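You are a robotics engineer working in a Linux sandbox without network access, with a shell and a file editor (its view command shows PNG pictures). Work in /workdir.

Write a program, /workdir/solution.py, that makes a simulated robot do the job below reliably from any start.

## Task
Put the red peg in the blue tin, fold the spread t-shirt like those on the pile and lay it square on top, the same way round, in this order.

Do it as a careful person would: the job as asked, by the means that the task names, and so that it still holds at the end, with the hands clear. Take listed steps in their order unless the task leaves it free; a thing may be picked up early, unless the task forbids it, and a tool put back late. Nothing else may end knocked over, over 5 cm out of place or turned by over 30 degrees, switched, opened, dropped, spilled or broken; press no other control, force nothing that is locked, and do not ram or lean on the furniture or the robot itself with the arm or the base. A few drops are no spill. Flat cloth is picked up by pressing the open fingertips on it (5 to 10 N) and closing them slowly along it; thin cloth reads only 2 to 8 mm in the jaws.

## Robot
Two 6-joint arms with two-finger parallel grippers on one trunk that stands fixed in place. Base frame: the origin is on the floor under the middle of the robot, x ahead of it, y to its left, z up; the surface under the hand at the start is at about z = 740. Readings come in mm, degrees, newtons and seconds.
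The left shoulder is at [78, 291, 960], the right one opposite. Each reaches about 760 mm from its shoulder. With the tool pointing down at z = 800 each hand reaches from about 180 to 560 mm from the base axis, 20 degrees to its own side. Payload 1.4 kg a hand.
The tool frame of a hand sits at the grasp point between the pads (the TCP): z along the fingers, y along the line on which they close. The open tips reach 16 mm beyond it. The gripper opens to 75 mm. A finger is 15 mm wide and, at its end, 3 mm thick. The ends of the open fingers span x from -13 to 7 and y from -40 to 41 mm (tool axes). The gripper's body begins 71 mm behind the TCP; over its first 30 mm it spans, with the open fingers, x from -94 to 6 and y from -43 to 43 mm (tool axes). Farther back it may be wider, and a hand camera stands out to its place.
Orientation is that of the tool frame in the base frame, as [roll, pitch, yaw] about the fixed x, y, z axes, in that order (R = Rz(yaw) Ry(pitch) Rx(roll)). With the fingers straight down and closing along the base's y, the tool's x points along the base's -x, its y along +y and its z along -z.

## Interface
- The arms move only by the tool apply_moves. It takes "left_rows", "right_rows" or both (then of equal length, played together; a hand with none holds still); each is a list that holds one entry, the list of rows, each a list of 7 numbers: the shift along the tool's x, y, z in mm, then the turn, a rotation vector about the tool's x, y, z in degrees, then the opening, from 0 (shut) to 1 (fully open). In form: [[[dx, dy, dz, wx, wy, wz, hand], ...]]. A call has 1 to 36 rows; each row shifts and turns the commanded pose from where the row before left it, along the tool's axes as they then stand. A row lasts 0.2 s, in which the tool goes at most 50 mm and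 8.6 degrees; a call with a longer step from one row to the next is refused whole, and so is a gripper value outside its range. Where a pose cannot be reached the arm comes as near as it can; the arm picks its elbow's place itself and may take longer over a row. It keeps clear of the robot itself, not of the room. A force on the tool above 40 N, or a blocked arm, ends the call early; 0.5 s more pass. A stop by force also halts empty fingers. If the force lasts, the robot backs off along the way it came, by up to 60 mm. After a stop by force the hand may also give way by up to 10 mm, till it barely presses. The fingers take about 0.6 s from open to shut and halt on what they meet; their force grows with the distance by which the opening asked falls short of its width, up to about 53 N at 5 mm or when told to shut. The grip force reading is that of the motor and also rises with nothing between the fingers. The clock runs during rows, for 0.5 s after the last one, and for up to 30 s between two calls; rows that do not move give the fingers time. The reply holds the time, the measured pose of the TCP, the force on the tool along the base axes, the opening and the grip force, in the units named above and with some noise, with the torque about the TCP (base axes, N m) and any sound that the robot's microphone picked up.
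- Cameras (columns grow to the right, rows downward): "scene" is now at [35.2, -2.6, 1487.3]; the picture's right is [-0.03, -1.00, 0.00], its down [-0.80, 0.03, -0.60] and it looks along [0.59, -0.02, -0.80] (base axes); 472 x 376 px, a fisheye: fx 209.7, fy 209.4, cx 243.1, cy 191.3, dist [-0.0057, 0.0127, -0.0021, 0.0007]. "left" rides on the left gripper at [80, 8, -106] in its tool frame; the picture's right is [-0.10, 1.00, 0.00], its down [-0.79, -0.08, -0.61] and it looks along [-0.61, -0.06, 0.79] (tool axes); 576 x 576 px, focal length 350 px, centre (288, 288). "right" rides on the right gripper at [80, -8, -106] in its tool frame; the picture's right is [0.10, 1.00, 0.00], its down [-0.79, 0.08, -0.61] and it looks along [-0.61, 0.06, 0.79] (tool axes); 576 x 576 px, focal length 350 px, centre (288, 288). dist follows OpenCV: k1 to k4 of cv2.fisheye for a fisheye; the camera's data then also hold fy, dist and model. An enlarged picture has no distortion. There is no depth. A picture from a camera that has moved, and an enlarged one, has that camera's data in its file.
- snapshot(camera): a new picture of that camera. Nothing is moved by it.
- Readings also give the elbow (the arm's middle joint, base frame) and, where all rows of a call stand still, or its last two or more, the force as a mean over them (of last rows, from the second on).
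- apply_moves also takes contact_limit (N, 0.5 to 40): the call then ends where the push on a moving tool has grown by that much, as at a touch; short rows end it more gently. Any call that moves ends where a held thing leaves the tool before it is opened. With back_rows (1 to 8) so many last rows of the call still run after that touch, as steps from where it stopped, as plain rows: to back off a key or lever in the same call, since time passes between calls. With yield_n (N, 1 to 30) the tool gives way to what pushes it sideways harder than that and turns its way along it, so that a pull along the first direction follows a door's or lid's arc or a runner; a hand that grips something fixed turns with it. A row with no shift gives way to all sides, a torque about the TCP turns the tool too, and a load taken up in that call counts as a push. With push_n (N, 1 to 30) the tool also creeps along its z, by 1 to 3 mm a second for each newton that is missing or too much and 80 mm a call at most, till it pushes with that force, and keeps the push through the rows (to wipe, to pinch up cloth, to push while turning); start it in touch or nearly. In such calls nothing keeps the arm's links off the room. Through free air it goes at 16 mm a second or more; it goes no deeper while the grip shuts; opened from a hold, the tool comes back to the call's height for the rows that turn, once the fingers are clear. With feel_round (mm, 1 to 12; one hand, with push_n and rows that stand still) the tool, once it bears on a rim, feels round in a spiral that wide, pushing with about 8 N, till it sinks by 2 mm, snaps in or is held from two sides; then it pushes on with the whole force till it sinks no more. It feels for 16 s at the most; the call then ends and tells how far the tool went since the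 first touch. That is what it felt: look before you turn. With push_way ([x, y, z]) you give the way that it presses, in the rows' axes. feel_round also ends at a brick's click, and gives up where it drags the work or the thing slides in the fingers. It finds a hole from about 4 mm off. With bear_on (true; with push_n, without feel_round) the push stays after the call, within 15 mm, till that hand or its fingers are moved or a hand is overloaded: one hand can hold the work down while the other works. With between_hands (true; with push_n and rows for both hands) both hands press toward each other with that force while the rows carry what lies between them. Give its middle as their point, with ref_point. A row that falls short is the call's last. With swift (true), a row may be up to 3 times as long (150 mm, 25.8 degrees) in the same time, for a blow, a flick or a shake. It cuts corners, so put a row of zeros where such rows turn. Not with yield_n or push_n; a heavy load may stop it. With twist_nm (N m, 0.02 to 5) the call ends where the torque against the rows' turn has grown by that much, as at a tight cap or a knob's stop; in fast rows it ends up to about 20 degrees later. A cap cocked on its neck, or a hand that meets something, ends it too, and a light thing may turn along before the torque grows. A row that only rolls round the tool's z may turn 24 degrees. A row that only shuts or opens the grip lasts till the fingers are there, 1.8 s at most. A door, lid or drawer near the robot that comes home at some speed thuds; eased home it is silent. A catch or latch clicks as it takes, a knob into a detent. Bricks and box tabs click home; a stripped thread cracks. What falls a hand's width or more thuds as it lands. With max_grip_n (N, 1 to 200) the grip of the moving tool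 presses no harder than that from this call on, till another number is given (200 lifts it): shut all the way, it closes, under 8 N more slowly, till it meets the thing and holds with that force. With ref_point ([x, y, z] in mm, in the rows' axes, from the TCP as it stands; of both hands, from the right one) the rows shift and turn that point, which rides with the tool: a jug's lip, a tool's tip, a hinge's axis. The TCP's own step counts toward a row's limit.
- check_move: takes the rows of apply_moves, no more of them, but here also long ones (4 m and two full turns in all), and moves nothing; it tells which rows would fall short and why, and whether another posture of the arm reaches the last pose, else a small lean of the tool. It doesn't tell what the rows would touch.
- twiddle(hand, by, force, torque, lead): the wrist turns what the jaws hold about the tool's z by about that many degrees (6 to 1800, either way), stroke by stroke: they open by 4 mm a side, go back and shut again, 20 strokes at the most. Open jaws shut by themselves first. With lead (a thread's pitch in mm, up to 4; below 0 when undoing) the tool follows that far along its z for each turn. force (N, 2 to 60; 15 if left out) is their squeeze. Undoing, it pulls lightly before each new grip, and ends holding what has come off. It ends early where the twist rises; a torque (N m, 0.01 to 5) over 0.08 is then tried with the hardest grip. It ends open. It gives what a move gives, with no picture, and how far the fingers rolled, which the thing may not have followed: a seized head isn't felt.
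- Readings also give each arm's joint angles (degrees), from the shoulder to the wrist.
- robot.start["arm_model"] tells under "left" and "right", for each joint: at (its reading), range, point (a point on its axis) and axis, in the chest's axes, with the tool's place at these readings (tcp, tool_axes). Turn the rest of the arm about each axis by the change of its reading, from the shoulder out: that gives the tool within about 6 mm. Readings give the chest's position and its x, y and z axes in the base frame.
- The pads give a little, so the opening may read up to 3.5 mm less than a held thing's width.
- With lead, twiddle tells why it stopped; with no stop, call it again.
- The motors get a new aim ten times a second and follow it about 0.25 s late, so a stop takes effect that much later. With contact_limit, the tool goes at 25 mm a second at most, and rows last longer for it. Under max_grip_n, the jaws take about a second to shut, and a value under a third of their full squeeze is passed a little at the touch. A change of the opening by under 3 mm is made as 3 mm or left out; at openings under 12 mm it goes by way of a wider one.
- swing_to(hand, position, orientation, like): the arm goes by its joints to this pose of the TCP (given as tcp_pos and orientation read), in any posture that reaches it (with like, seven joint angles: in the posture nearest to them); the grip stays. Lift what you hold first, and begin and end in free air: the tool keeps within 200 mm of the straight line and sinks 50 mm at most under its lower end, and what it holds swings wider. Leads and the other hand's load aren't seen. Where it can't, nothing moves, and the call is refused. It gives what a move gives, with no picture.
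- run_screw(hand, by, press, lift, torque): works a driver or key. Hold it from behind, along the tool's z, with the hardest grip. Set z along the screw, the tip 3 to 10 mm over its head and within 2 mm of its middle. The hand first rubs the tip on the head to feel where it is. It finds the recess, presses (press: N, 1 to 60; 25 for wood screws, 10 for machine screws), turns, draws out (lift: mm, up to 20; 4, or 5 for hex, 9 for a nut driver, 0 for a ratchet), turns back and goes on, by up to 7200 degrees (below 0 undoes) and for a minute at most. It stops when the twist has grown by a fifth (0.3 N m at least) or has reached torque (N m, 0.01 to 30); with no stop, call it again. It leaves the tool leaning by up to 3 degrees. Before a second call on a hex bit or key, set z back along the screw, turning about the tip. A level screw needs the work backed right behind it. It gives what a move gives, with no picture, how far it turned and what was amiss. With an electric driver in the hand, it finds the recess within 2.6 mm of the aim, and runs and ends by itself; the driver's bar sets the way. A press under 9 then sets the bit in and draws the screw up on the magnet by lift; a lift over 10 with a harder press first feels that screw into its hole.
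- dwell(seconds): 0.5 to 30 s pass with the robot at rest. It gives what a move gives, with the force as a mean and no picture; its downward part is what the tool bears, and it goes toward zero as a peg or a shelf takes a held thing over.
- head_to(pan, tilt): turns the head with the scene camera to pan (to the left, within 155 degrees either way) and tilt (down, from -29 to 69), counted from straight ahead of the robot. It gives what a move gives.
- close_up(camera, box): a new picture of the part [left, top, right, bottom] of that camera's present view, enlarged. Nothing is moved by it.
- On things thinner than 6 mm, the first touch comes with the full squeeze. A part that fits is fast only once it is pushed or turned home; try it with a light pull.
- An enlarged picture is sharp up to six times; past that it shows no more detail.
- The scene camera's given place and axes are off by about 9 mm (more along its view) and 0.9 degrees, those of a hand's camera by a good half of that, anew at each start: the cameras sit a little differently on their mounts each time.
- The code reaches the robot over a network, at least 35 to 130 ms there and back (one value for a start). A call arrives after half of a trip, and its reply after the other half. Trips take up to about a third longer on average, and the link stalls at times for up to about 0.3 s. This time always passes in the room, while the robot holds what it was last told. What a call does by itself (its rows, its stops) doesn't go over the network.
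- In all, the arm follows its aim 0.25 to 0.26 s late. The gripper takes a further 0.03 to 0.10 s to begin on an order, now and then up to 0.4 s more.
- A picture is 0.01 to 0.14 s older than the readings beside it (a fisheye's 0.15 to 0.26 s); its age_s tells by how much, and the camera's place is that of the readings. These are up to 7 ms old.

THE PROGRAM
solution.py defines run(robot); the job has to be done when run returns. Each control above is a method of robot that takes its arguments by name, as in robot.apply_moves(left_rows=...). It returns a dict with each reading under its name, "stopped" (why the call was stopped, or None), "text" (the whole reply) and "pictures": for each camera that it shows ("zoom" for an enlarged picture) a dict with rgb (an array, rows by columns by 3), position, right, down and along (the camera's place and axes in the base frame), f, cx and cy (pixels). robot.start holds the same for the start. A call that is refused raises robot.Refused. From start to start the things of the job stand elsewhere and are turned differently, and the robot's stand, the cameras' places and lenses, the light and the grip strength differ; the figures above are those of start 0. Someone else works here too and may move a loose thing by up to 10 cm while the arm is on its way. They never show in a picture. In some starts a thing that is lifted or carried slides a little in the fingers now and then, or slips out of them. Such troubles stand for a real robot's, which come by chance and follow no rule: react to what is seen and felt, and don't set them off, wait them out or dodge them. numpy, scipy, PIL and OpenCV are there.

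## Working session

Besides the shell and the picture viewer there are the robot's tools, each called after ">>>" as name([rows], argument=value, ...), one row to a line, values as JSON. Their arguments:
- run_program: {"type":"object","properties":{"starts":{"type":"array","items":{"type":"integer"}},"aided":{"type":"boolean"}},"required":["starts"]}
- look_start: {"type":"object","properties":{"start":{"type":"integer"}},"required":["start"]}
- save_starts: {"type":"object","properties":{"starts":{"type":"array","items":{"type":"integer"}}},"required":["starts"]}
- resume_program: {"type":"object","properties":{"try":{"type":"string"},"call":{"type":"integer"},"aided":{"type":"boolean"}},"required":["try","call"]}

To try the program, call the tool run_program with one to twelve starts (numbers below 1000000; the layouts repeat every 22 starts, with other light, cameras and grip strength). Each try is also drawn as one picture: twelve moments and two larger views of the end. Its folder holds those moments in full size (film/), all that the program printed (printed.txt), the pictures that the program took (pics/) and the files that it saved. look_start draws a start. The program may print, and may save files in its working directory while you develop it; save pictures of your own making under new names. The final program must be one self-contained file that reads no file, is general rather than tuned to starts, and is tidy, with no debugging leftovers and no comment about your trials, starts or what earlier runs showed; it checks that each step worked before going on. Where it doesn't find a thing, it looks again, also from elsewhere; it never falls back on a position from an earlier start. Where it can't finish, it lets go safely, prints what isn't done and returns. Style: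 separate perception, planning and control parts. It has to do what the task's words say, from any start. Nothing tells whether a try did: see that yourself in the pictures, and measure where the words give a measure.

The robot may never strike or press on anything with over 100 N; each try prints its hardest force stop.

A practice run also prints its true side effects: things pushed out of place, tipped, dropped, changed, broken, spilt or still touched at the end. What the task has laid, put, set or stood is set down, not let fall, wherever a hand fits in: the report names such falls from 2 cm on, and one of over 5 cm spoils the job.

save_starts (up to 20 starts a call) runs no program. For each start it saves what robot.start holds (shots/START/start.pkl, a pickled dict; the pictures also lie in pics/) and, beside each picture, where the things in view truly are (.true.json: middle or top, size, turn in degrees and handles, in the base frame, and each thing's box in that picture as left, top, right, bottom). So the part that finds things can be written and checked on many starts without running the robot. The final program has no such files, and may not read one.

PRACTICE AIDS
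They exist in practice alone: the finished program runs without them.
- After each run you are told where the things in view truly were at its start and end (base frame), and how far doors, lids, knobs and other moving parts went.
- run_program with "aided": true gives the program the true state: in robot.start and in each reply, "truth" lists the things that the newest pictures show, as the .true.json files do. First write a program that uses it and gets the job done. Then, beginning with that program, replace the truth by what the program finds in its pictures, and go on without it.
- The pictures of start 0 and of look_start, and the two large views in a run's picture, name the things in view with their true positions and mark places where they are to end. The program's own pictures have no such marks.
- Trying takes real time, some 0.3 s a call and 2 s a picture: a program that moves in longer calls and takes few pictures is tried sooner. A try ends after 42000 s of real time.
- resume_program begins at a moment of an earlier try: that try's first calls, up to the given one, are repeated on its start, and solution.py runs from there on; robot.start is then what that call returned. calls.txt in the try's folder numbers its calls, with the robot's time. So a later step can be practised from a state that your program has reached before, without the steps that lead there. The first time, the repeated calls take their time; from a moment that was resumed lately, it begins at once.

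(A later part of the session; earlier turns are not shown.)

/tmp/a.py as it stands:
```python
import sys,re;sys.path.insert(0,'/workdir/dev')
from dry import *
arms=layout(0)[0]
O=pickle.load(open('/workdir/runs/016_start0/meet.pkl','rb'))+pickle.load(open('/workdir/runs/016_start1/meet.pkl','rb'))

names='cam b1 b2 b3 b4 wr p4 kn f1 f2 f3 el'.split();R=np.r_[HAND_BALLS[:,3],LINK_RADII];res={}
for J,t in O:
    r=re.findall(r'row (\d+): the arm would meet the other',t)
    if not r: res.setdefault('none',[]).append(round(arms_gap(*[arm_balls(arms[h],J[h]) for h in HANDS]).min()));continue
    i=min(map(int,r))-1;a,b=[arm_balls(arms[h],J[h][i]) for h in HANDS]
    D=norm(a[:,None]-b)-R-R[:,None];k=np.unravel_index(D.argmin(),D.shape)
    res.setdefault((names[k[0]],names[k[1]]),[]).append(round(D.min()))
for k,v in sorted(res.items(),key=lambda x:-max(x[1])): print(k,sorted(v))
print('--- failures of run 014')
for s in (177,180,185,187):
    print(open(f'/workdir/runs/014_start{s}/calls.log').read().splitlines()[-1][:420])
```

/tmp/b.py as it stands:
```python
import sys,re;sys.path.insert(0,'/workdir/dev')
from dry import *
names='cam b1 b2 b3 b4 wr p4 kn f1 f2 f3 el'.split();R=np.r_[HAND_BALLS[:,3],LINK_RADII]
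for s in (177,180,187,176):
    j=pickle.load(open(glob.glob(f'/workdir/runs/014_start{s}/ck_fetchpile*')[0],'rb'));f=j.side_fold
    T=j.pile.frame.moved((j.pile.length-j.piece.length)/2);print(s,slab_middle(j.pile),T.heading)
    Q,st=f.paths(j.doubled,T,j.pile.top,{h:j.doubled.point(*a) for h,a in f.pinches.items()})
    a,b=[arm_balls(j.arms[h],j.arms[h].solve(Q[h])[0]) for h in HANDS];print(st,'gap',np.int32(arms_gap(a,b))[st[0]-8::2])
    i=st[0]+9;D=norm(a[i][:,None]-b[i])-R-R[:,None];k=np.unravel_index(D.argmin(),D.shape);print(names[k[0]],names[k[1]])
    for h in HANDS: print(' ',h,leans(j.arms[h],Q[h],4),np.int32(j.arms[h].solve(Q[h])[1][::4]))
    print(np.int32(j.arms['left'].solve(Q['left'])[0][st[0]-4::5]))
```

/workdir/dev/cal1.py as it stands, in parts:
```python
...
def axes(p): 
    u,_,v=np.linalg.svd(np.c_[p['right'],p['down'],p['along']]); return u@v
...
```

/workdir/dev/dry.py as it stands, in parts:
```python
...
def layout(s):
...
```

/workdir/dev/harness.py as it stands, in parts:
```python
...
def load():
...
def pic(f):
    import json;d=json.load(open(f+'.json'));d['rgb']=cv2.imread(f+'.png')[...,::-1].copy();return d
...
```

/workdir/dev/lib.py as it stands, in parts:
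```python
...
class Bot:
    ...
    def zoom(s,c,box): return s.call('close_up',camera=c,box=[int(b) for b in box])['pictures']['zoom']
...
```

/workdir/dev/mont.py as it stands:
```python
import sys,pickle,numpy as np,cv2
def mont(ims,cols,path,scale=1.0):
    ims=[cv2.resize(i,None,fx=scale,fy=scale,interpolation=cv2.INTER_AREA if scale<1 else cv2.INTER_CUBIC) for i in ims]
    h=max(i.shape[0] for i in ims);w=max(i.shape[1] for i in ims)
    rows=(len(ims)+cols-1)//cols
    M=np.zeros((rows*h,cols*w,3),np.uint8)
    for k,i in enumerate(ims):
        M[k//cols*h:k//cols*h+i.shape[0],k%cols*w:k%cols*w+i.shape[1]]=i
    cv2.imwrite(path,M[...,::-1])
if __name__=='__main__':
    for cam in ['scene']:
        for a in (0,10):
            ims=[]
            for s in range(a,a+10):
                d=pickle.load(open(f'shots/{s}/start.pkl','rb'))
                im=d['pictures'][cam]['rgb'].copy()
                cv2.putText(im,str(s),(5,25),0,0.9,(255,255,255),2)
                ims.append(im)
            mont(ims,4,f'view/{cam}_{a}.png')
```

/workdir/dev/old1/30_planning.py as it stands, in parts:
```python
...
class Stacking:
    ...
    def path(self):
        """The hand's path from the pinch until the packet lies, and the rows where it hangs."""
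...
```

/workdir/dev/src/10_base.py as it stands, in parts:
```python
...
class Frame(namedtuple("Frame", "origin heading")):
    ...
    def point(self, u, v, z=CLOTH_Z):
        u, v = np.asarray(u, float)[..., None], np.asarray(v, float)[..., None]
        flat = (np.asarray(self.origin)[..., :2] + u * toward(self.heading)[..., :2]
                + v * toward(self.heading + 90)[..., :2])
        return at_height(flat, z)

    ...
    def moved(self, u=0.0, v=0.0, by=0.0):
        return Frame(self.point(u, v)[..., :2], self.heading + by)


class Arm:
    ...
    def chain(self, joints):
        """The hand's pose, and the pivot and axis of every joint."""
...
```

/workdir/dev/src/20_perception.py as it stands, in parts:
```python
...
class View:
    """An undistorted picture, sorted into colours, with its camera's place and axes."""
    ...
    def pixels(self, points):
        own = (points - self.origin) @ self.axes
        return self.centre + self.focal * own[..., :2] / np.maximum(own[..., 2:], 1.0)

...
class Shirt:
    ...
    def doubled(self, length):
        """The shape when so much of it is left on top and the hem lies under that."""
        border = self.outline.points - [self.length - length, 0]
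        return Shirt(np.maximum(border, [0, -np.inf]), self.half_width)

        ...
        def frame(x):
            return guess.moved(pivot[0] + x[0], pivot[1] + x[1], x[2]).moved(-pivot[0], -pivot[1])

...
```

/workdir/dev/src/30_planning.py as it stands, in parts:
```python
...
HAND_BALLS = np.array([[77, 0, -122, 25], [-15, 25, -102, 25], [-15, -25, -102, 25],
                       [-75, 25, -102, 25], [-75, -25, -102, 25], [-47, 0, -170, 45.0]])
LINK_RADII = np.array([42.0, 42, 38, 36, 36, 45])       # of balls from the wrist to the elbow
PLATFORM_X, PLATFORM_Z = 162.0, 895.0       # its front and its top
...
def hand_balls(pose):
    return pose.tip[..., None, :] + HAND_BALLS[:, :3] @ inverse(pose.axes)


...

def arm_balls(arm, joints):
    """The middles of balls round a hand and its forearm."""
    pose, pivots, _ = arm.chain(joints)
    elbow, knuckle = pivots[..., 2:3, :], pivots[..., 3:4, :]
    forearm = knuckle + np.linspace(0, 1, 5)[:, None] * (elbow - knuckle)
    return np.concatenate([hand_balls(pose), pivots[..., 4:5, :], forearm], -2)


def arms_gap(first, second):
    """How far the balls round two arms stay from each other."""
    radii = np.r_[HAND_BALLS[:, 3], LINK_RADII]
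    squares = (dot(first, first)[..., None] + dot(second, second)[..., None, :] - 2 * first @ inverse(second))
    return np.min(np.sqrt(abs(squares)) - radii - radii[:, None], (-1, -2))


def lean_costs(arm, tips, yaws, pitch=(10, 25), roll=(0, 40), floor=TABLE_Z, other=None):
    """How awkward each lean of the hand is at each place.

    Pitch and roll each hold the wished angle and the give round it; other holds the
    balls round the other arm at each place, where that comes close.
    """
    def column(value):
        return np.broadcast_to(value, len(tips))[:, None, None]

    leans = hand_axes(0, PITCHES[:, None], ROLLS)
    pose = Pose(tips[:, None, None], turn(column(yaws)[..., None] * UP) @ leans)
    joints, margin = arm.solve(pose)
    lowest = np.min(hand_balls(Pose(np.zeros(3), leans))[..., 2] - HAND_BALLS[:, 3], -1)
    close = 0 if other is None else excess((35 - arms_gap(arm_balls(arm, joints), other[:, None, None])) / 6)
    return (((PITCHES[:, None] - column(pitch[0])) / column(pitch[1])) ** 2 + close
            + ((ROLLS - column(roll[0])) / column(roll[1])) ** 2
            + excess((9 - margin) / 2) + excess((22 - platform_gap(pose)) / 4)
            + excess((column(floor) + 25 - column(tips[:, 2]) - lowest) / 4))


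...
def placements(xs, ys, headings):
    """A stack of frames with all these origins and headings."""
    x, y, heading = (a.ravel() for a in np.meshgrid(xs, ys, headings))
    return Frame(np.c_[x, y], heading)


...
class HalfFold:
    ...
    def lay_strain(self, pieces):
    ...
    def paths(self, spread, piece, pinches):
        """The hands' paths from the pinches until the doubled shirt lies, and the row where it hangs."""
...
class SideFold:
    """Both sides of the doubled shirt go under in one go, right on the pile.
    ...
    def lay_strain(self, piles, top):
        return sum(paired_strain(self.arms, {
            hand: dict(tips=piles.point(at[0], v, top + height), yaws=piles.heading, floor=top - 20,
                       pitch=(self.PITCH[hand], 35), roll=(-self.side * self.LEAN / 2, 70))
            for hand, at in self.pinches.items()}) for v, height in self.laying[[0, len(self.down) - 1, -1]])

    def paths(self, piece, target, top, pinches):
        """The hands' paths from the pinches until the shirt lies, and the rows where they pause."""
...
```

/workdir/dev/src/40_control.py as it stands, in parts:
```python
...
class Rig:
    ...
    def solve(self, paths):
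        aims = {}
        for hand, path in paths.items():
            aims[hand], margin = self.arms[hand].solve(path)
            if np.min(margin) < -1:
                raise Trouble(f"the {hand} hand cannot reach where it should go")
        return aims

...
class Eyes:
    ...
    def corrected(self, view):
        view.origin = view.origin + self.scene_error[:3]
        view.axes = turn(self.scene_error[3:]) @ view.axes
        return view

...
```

View /workdir/view/m.png

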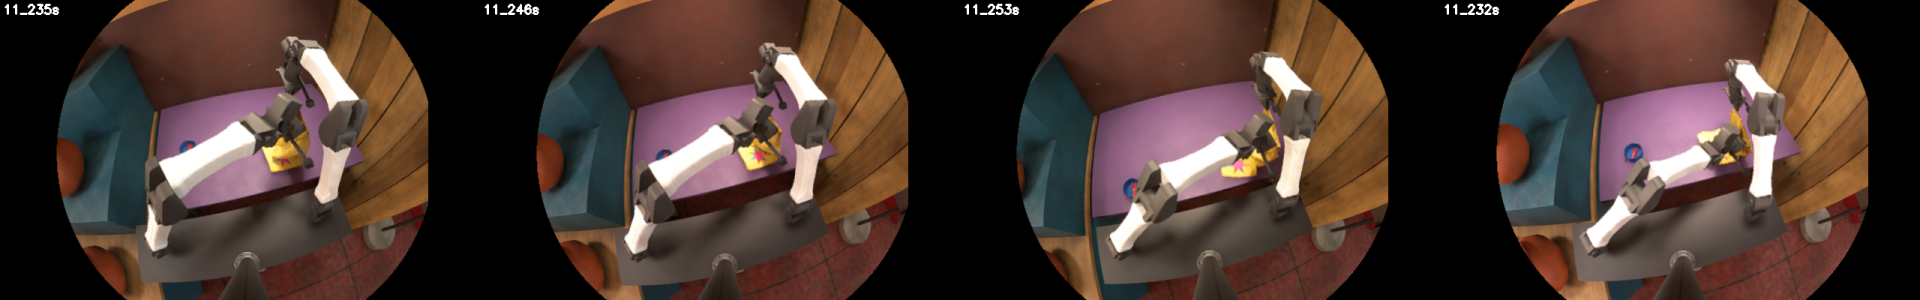

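```bash
cd /workdir; cat > /tmp/c.py <<'E'
import sys,re;sys.path.insert(0,'/workdir/dev')
from dry import *
ims=[]
for s,k in ((177,-1),(187,-1)):
    j=pickle.load(open(glob.glob(f'/workdir/runs/014_start{s}/ck_fetchpile*')[0],'rb'));f=j.side_fold
    T=j.pile.frame.moved((j.pile.length-j.piece.length)/2)
    Q,st=f.paths(j.doubled,T,j.pile.top,{h:j.doubled.point(*a) for h,a in f.pinches.items()})
    fn=sorted(glob.glob(f'/workdir/runs/014_start{s}/pics/*zoom.json'))[-1][:-5];p=pic(fn);v=j.eyes.corrected(View(p));im=p['rgb'].copy()
    i=st[0]-1 if s==177 else st[1]-1
    for h in HANDS:
        B=arm_balls(j.arms[h],j.arms[h].solve(Q[h])[0][i])
        for b,r in zip(B,np.r_[HAND_BALLS[:,3],LINK_RADII]): cv2.circle(im,tuple(np.int32(v.pixels(b)).tolist()),int(r*v.focal/((b-v.origin)@v.axes[:,2])),(0,255,0))
    ims.append(im)
ims.append(cv2.imread('/workdir/runs/013_start11/peek01.png')[...,::-1].copy());ims.append(cv2.imread('/workdir/runs/013_start9/peek05.png')[...,::-1].copy())
from mont import mont
mont(ims,4,'/workdir/view/m.png',1.0)
a=j.arms['left'];print(a.hinges,(a.pivots-a.tip)@a.axes)
E
python3 /tmp/c.py
```

```text
[[ 0.   0.  -1. ]
 [ 0.7  0.7  0. ]
 [ 0.7  0.7  0. ]
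 [ 0.7  0.7  0. ]
 [ 0.7 -0.7  0. ]
 [-0.  -0.   1. ]] [[ 210.9  256.8   15.3]
 [ 196.4  242.6  -25.5]
 [ 130.3  178.7 -272.9]
 [ -47.3    0.4 -256.3]
 [ -74.9  -27.9 -182.3]
 [ -47.     0.1 -147. ]]
```

View /workdir/view/m.png

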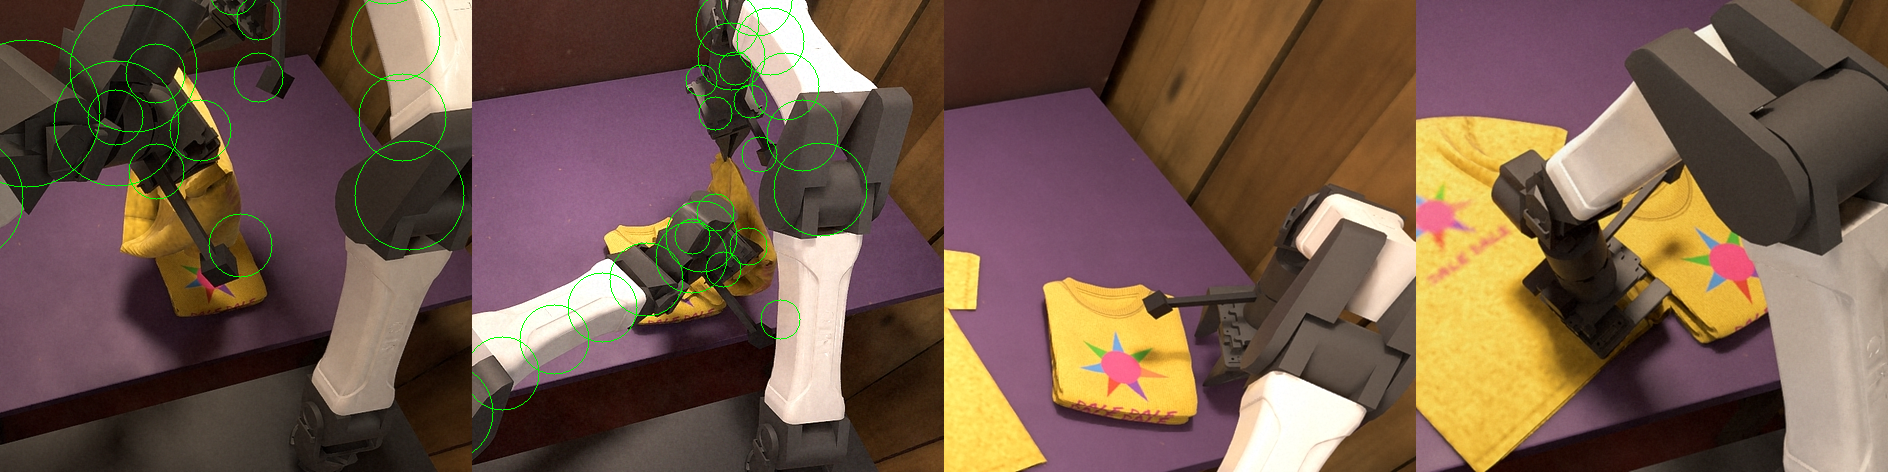

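```bash
cd /workdir; python3 - <<'E'
p=open('dev/src/30_planning.py').read()
p=p.replace('''LINK_RADII = np.array([42.0, 42, 38, 36, 36, 45])       # of balls from the wrist to the elbow''','''LINK_RADII = np.array([42.0, 38, 44, 38, 38, 50, 60, 46, 42, 42])   # from the wrist to the shoulder''')
a=p.index('def arm_balls');b=p.index('def lean_costs')
p=p[:a]+'''def arm_balls(arm, joints):
    """The middles of balls round a hand and its arm."""
    pose, pivots, hinges = arm.chain(joints)
    shoulder, elbow, knuckle, wrist = (pivots[..., i, None, :] for i in (1, 2, 3, 4))
    shares = np.arange(4)[:, None] / 4
    return np.concatenate([hand_balls(pose), wrist, wrist + 35 * hinges[..., 4, None, :],
                           knuckle + shares * (elbow - knuckle), elbow + shares * (shoulder - elbow)], -2)


def arms_gap(first, second):
    """How far the balls round two arms stay from each other."""
    radii, gap = np.r_[HAND_BALLS[:, 3], LINK_RADII], np.inf
    first, second = np.float32(first), np.float32(second)
    for i, radius in enumerate(radii):
        offset = first - second[..., i, None, :]
        gap = np.minimum(gap, np.min(np.sqrt(np.einsum("...i,...i", offset, offset)) - radii, -1) - radius)
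    return gap


'''+p[b:]
open('dev/src/30_planning.py','w').write(p)
E
sed -i "s/^names='cam b1 b2 b3 b4 wr p4 kn f1 f2 f3 el'/names='cam b1 b2 b3 b4 wr p4 mot kn f1 f2 f3 el u1 u2 u3'/" /tmp/a.py /tmp/b.py; python3 /tmp/a.py | head -16 | cut -c1-150
cat > /tmp/d.py <<'E'
import sys,re;sys.path.insert(0,'/workdir/dev')
from dry import *
arms,S,F,pile,tin,peg,room=layout(0);piece=S.doubled(228);f=SideFold(arms,piece,185,1)
hs=np.array([-60,-45,-30,-15,0,15.]);ys=np.array([-325,-300,-275,-250,-225,-200.])
print('rows y',ys,'cols h',hs);t=time.time()
out=[f.lay_strain(placements([x],ys,hs).moved(-112),780).reshape(len(ys),-1) for x in (360,410,460,510)]
for i,y in enumerate(ys): print(y,*[np.minimum(o[i],99).round(1) for o in out])
print(time.time()-t)
E
python3 /tmp/d.py
```

```text
('b4', 'p4') [10]
('b4', 'wr') [1, 6, 6, 9]
('b3', 'mot') [5]
('mot', 'kn') [-11, -8, 4]
('b4', 'b1') [-35, 0, 1]
none [-33, -31, -31, -31, -30, -29, -29, -27, -27, -25, -24, -24, -23, -22, -22, -21, -21, -20, -20, -19, -19, -19, -18, -18, -18, -17, -17, -17, -16,
('b2', 'cam') [-31, -28, -5]
('mot', 'f1') [-20, -12]
('mot', 'p4') [-27, -17, -17]
('mot', 'f2') [-36]
--- failures of run 014
apply_moves t=235.1 dt=3.3 real=134 rows=[18, 18] left hand out of reach, approached as far as the arm can: row 13 (row 13: the arm would meet the oth
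apply_moves t=246.2 dt=2.5 real=54 rows=[14, 14] left hand out of reach, approached as far as the arm can: row 9 (row 9: the arm would meet the other 
apply_moves t=253.2 dt=4.2 real=122 rows=[19, 19] left hand out of reach, approached as far as the arm can: row 17 (row 17: the arm would meet the oth
apply_moves t=231.6 dt=0.9 real=42 rows=[12, 12] right hand out of reach, approached as far as the arm can: row 1 (row 1: the arm would meet the other
rows y [-325. -300. -275. -250. -225. -200.] cols h [-60. -45. -30. -15.   0.  15.]
-325.0 [ 2.2  1.7  4.8 17.8  5.  99. ] [ 3.5  2.3  2.2  2.9  4.4 99. ] [ 4.6  3.4  2.9  3.1 99.  99. ] [99.  99.   4.2  5.5 99.  99. ]
-300.0 [ 2.   1.5  1.7 23.1 11.   5.9] [ 2.9  2.1  1.9  2.3  2.7 33.9] [ 3.9  2.9  2.5  2.8  3.2 99. ] [ 5.2 58.6  3.7  3.9 99.  99. ]
-275.0 [ 1.8  1.4  1.3 17.3 15.9  5.5] [2.4 1.9 1.8 2.3 2.7 3.6] [ 3.3  2.7  2.4  2.4  2.9 16.3] [ 4.7  4.9  3.3  3.7  4.2 99. ]
-250.0 [ 1.7  1.3  1.2  3.9 17.1  6.9] [2.2 1.8 1.7 1.7 3.1 4.8] [2.9 2.5 2.3 2.3 2.7 3.6] [ 4.   3.6  3.1  3.3  3.8 20.3]
-225.0 [ 1.6  1.3  1.2  2.2 25.4 13. ] [2.1 1.7 1.6 1.7 2.9 8.2] [2.8 2.3 2.1 2.2 2.6 3.6] [3.5 3.5 2.9 3.2 3.6 4.8]
-200.0 [ 1.5  1.2  1.2  1.8 17.6 14.5] [1.9 1.7 1.6 1.8 2.3 5.9] [2.4 2.3 2.1 2.1 2.7 3.6] [3.3 3.  2.8 3.1 3.5 4.8]
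2.0399458408355713
```

```bash
cd /workdir; ls; ls dev dev/src; wc -l dev/src/*; cat dev/harness.py; cat dev/src/10_base.py
```

```text
dev
pics
runs
shots
solution.py
start0
view
dev:
__pycache__
cal1.pkl
cal1.py
cal2.pkl
cal2.py
cal3.pkl
cal3.py
cal4.pkl
dry.py
fake.py
harness.py
lib.py
mont.py
old1
show.py
src
t1.py
t2.py
t3.py

dev/src:
10_base.py
20_perception.py
30_planning.py
40_control.py
50_job.py
  216 dev/src/10_base.py
  387 dev/src/20_perception.py
  382 dev/src/30_planning.py
  195 dev/src/40_control.py
  240 dev/src/50_job.py
 1420 total
"""development wrapper: loads src/*.py, logs to a file, keeps checkpoints"""
import glob,os,pickle,time,sys,types,traceback,numpy as np,cv2
np.set_printoptions(precision=1,suppress=True,linewidth=220,legacy='1.25')
def load():
    m=types.ModuleType('prog');sys.modules['prog']=m
    src=''.join(open(f).read() for f in sorted(glob.glob('/workdir/dev/src/*.py')))
    exec(compile(src,'prog','exec'),m.__dict__);m.T0=time.time();m.JOB=None;m.REC=[];m.NP=0
    import linecache;linecache.cache['prog']=(len(src),None,src.splitlines(True),'prog')
    def fmt(a):
        if isinstance(a,dict): return '{'+' '.join(f'{k[0]}:{fmt(v)}' for k,v in a.items())+'}'
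        if isinstance(a,(tuple,list)): return '('+' '.join(fmt(v) for v in a)+')'
        if isinstance(a,(float,np.floating)): return '%.2f'%a if abs(a)<3 else '%.1f'%a
        return str(a)
    def note(*a):
        with open('log.txt','a') as f: f.write('t=%s w=%.0f '%(m.JOB.rig.reading['clock'] if m.JOB else '',time.time()-m.T0)+' '.join(fmt(v) for v in a)+'\n')
    def peek(job,frame,flat=False,size=270,ratio=.6,name=None,z=748.,slab=None):
        if getattr(m,'DRY',0): return
        u,v=np.meshgrid([-size,size],[-size*ratio,size*ratio]);P=frame.point(u.ravel(),v.ravel(),z)
        if not flat: P=np.r_[P,frame.point(np.array([-size,size]),np.zeros(2),1050)]
        view=job.eyes.scene(P,0);m.NP+=1;rgb=m.LAST
        if flat:
            U,V=np.meshgrid(np.arange(size,-size,-1.),np.arange(size*ratio,-size*ratio,-1.),indexing='ij')
            uv=np.float32(view.pixels(frame.point(U,V,z))-.5);rgb=cv2.remap(rgb,uv[...,0],uv[...,1],cv2.INTER_LINEAR)
            for k in range(-5,6):
                a=int(size+k*50);b=int(size*ratio+k*50);cv2.line(rgb,(0,a),(8,a),(255,255,255));cv2.line(rgb,(b,0),(b,8),(255,255,255))
            if slab is not None:
                c=frame.local(m.slab_corners(slab));cv2.polylines(rgb,[np.int32(np.c_[size*ratio-c[:,1],size-c[:,0]])],True,(0,255,255))
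        cv2.imwrite((name or 'peek%02d'%m.NP)+'.png',rgb[...,::-1])
    call=m.Rig.call
    def logged(self,name,**k):
        t,c=time.time(),self.reading['clock'];r=call(self,name,**k)
        if not getattr(m,'DRY',0):
            extra=[l for l in r['text'].splitlines() if not l.startswith(('left_','right_','clock','chest','head '))]
            with open('calls.log','a') as f: f.write('%s t=%.1f dt=%.1f real=%.0f rows=%s %s\n'%(name,self.reading['clock'],self.reading['clock']-c,time.time()-t,[len(v[0]) for a,v in k.items() if a.endswith('_rows')],' | '.join(extra)[:400]))
        return r
    m.Rig.call=logged
    init=m.View.__init__
    def keep(self,pic): m.LAST=pic['rgb'];init(self,pic)
    m.View.__init__=keep
    m.note=note;m.peek=peek;m.record=lambda *a:(m.REC.append(a),pickle.dump(m.REC,open('rec.pkl','wb')))
    return m
def key(r): return (r['clock'],tuple(r['left_tcp_pos']),tuple(r['right_tcp_pos']))
def save(m,job,name):
    job.rig.call('dwell',seconds=.5)
    r=job.rig.robot;job.rig.robot=None;rd=job.rig.reading;job.rig.reading={k:v for k,v in rd.items() if k!='pictures'}
    pickle.dump(job,open(f'ck_{name}_{rd["clock"]}.pkl','wb'));job.rig.robot=r;m.note('checkpoint',name)
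def begin(m,robot):
    if robot.start['clock']<.5: m.JOB=m.Job(robot);return m.JOB,None
    best=None
    for f in glob.glob('/workdir/runs/*/ck_*.pkl'):
        if abs(float(f.split('_')[-1][:-4])-robot.start['clock'])>1.5: continue
        j=pickle.load(open(f,'rb'));d=sum(np.abs(np.subtract(j.rig.reading[h+'_joint angles'],robot.start[h+'_joint angles'])).sum() for h in m.HANDS)+abs(j.rig.reading['clock']-robot.start['clock'])
        if best is None or d<best[0]: best=(d,j,f)
    d,j,f=best;j.rig.robot=robot;j.rig.reading=robot.start;m.JOB=j;m.note('resumed',f,d)
    return j,f.split('_')[-2]
def steps(m,robot,names):
    job,done=begin(m,robot)
    try:
        for n in names[[x.replace('_','') for x in names].index(done)+1 if done else 0:]:
            getattr(job,n)();save(m,job,n.replace('_',''))
    except Exception as e:
        m.note(traceback.format_exc());print('FAILED',repr(e)[:300])
def start_number():
    import re;return int(re.search(r'start(\d+)',os.getcwd()).group(1))
def pic(f):
    import json;d=json.load(open(f+'.json'));d['rgb']=cv2.imread(f+'.png')[...,::-1].copy();return d
class DryRobot:
    """kinematic stand-in: the joints are where they are aimed; every picture is the given one"""
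    def __init__(s,m,job,picture): s.m,s.job,s.pic,s.n,s.rows=m,job,picture,0,0
    def __getattr__(s,name):
        def call(**k):
            s.n+=1;s.rows+=max([len(v[0]) for a,v in k.items() if a.endswith('_rows') and isinstance(v,list)]+[0])
            return dict(text='',stopped=None,pictures={c:s.pic for c in ('zoom','scene','left','right')})
        return call
def dry_job(m,ck,picture):
    j=pickle.load(open(glob.glob(ck)[0],'rb'));j.rig.robot=DryRobot(m,j,pic(picture));m.JOB=j;m.DRY=1
    m.Rig.true_joints=lambda s,h:s.aim[h];m.Rig.joints=lambda s,h:s.aim[h]-s.arms[h].error(s.aim[h])
    m.note=lambda *a:print('   ',*a);os.chdir('/tmp');return j
"""Put the red peg in the blue tin, fold the t-shirt and lay it on the pile.

Lengths are in mm and angles in degrees, in the base frame. A hand's pose is the
place of its fingertips and the orientation of its tool frame.
"""
from collections import namedtuple

import cv2
import numpy as np
from scipy.ndimage import gaussian_filter1d
from scipy.optimize import least_squares
from scipy.spatial import cKDTree
from scipy.spatial.transform import Rotation

HANDS = ("left", "right")
TABLE_Z = 740.0
CLOTH_Z = TABLE_Z + 2.5
FULL_OPENING = 75.0
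FINGERTIPS = np.array([3.0, 0.0, 16.0])     # in the tool frame
UP = np.array([0.0, 0.0, 1.0])

Pose = namedtuple("Pose", "tip axes")       # one pose, or a path of stacked poses


class Trouble(Exception):
    """A step cannot be carried out."""


# ======================================================================
# Geometry and kinematics
# ======================================================================

def turn(vector):
    """Rotation matrices of rotation vectors given in degrees."""
    vector = np.asarray(vector, float)
    flat = Rotation.from_rotvec(vector.reshape(-1, 3), degrees=True).as_matrix()
    return flat.reshape(vector.shape + (3,))


def turn_vector(matrix):
    return Rotation.from_matrix(matrix).as_rotvec(degrees=True)


def apply(matrix, vector):
    return np.einsum("...ij,...j->...i", matrix, vector)


def inverse(matrix):
    return np.swapaxes(matrix, -1, -2)


def dot(a, b):
    return np.sum(a * b, -1)


def norm(vector):
    return np.linalg.norm(vector, axis=-1)


def unit(vector):
    return vector / np.maximum(norm(vector), 1e-9)[..., None]


def wrap(angle):
    return (angle + 180) % 360 - 180


def heading_of(vector):
    return np.degrees(np.arctan2(vector[..., 1], vector[..., 0]))


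def toward(heading):
    """Level unit vectors of these headings."""
    angle = np.radians(heading)
    return np.stack([np.cos(angle), np.sin(angle), 0 * angle], -1)


def at_height(points, z):
    points = np.asarray(points, float)[..., :2]
    return np.concatenate([points, np.broadcast_to(z, points.shape[:-1])[..., None]], -1)


def nearest_rotation(matrix):
    left, _, right = np.linalg.svd(matrix)
    return left @ right


def hand_axes(yaw, pitch=0.0, roll=0.0):
    """Fingers down, closing across the heading yaw, then leaned.

    Pitch swings the fingers toward that heading and keeps both tips level;
    roll swings them to the left of it.
    """
    yaw, pitch, roll = (np.asarray(a, float)[..., None] for a in (yaw, pitch, roll))
    return (turn(yaw * UP) @ turn(roll * [1, 0, 0]) @ turn(pitch * [0, -1, 0])
            @ np.diag([-1.0, 1.0, -1.0]))


def resample(points, step):
    """Evenly spaced rows along a polyline; the first three columns give its length."""
    points = np.asarray(points, float)
    along = np.r_[0, np.cumsum(norm(np.diff(points[:, :3], axis=0)))]
    marks = np.linspace(0, along[-1], int(np.ceil(along[-1] / step)) + 1)
    return np.stack([np.interp(marks, along, column) for column in points.T], 1)


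class Frame(namedtuple("Frame", "origin heading")):
    """A level frame: u runs along the heading and v to the left of it."""

    def point(self, u, v, z=CLOTH_Z):
        u, v = np.asarray(u, float)[..., None], np.asarray(v, float)[..., None]
        flat = (np.asarray(self.origin)[..., :2] + u * toward(self.heading)[..., :2]
                + v * toward(self.heading + 90)[..., :2])
        return at_height(flat, z)

    def local(self, points):
        offset = np.asarray(points)[..., :2] - np.asarray(self.origin)[:2]
        return np.stack([offset @ toward(self.heading + a)[:2] for a in (0, 90)], -1)

    def moved(self, u=0.0, v=0.0, by=0.0):
        return Frame(self.point(u, v)[..., :2], self.heading + by)


class Arm:
    """Kinematics of one arm, and how its true joints differ from their readings."""

    USED = [0, 1, 3, 4, 5, 6]       # the readings of the joints that exist
    STRAIGHTEST_ELBOW = 36.0
    LINK_KG = (1.3, 1.0, 0.45, 1.0)

    def __init__(self, start, hand):
        model, chest = start["arm_model"][hand], np.array(start["chest position"])
        self.home = np.array(model["at"])[self.USED]
        self.limits = np.array(model["range"])[self.USED]
        self.limits[2, 0] = self.STRAIGHTEST_ELBOW
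        self.pivots = np.array(model["point"])[self.USED] + chest
        self.hinges = unit(np.array(model["axis"])[self.USED])
        self.axes = nearest_rotation(np.array(model["tool_axes"]).T)
        self.tip = np.array(model["tcp"]) + chest + self.axes @ FINGERTIPS
        self.wrist = self.pivots[5] + self.hinges[5] * dot(
            self.pivots[4] - self.pivots[5], self.hinges[5])
        self.offset = np.zeros(6)       # true angle less reading, without load
        self.sag = np.zeros(6)          # the same for each N m of load

    def chain(self, joints):
        """The hand's pose, and the pivot and axis of every joint."""
        rotation, shift = np.eye(3), np.zeros(joints.shape[:-1] + (3,))
        pivots, hinges = [], []
        for i, (pivot, hinge) in enumerate(zip(self.pivots, self.hinges)):
            pivots.append(apply(rotation, pivot) + shift)
            hinges.append(apply(rotation, hinge) + 0 * shift)
            rotation = rotation @ turn((joints[..., i, None] - self.home[i]) * hinge)
            shift = pivots[-1] - apply(rotation, pivot)
        pose = Pose(apply(rotation, self.tip) + shift, rotation @ self.axes)
        return pose, np.stack(pivots, -2), np.stack(hinges, -2)

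    def pose(self, joints):
        return self.chain(joints)[0]

    def solve(self, pose):
        """Elbow-up joint angles for a pose, and their least distance from a limit."""
        base, shoulder, elbow, knuckle = self.pivots[:4]
        whole = pose.axes @ self.axes.T
        wrist = pose.tip + apply(whole, self.wrist - self.tip)
        pointing = apply(whole, self.hinges[5])
        heading, home_heading = heading_of(wrist - base), heading_of(self.wrist - base)

        def planar(vector, facing=home_heading):
            return vector[..., 2] + 1j * dot(vector, toward(facing))

        upper, fore, last = (planar(b - a) for a, b in (
            (shoulder, elbow), (elbow, knuckle), (knuckle, self.wrist)))
        last_turn = np.angle(planar(pointing, heading) / planar(self.hinges[5]))
        span = (planar(wrist - base, heading) - last * np.exp(1j * last_turn)
                - planar(shoulder - base))
        cosine = (abs(span) ** 2 - abs(upper) ** 2 - abs(fore) ** 2) / (2 * abs(upper * fore))
        bent = abs(fore) * np.exp(1j * np.arccos(np.clip(cosine, -1, 1)))
        upper_now = span / (abs(upper) + bent)
        turns = np.degrees(np.stack(np.broadcast_arrays(
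            0, np.angle(upper_now / upper), np.angle(upper_now * bent / fore), last_turn), -1))
        across = toward(home_heading + 90)
        swivel = wrap(heading - home_heading)
        rest = inverse(turn(swivel[..., None] * UP) @ turn(turns[..., 3:] * across)) @ whole
        fifth, sixth = self.hinges[4:]
        side = np.cross(fifth, sixth)
        leaned = apply(rest, sixth)
        lean = np.degrees(np.arctan2(leaned @ side, leaned @ sixth))
        rolled = apply(inverse(turn(lean[..., None] * fifth)) @ rest, fifth)
        roll = np.degrees(np.arctan2(rolled @ np.cross(sixth, fifth), rolled @ fifth))
        joints = wrap(self.home + np.concatenate([
            swivel[..., None] * np.sign(self.hinges[0, 2]),
            np.diff(turns, axis=-1) * np.sign(self.hinges[1:4] @ across),
            lean[..., None], roll[..., None]], -1))
        margin = np.minimum(joints - self.limits[:, 0], self.limits[:, 1] - joints).min(-1)
        return joints, margin - 100 * np.maximum(abs(cosine) - 1, 0)

    def loads(self, joints):
        """Roughly the torque of the arm's own weight about each joint, in N m."""
        pose, pivots, hinges = self.chain(joints)
        places = ((pivots[..., 1, :] + pivots[..., 2, :]) / 2,
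                  (pivots[..., 2, :] + pivots[..., 3, :]) / 2,
                  pivots[..., 4, :], pivots[..., 5, :] + 40 * pose.axes[..., 2])
        torque = 0
        for place, kg, last in zip(places, self.LINK_KG, (1, 2, 3, 5)):
            lever = place[..., None, :] - pivots
            torque = torque + dot(np.cross(lever, -9.81e-3 * kg * UP), hinges) * (np.arange(6) <= last)
        return torque

    def error(self, joints):
        """True joint angles less their readings."""
        return self.offset + self.sag * self.loads(joints)

    def bearing(self, points):
        """Heading from the arm's base to these points."""
        return heading_of(np.asarray(points)[..., :2] - self.pivots[0, :2])
```

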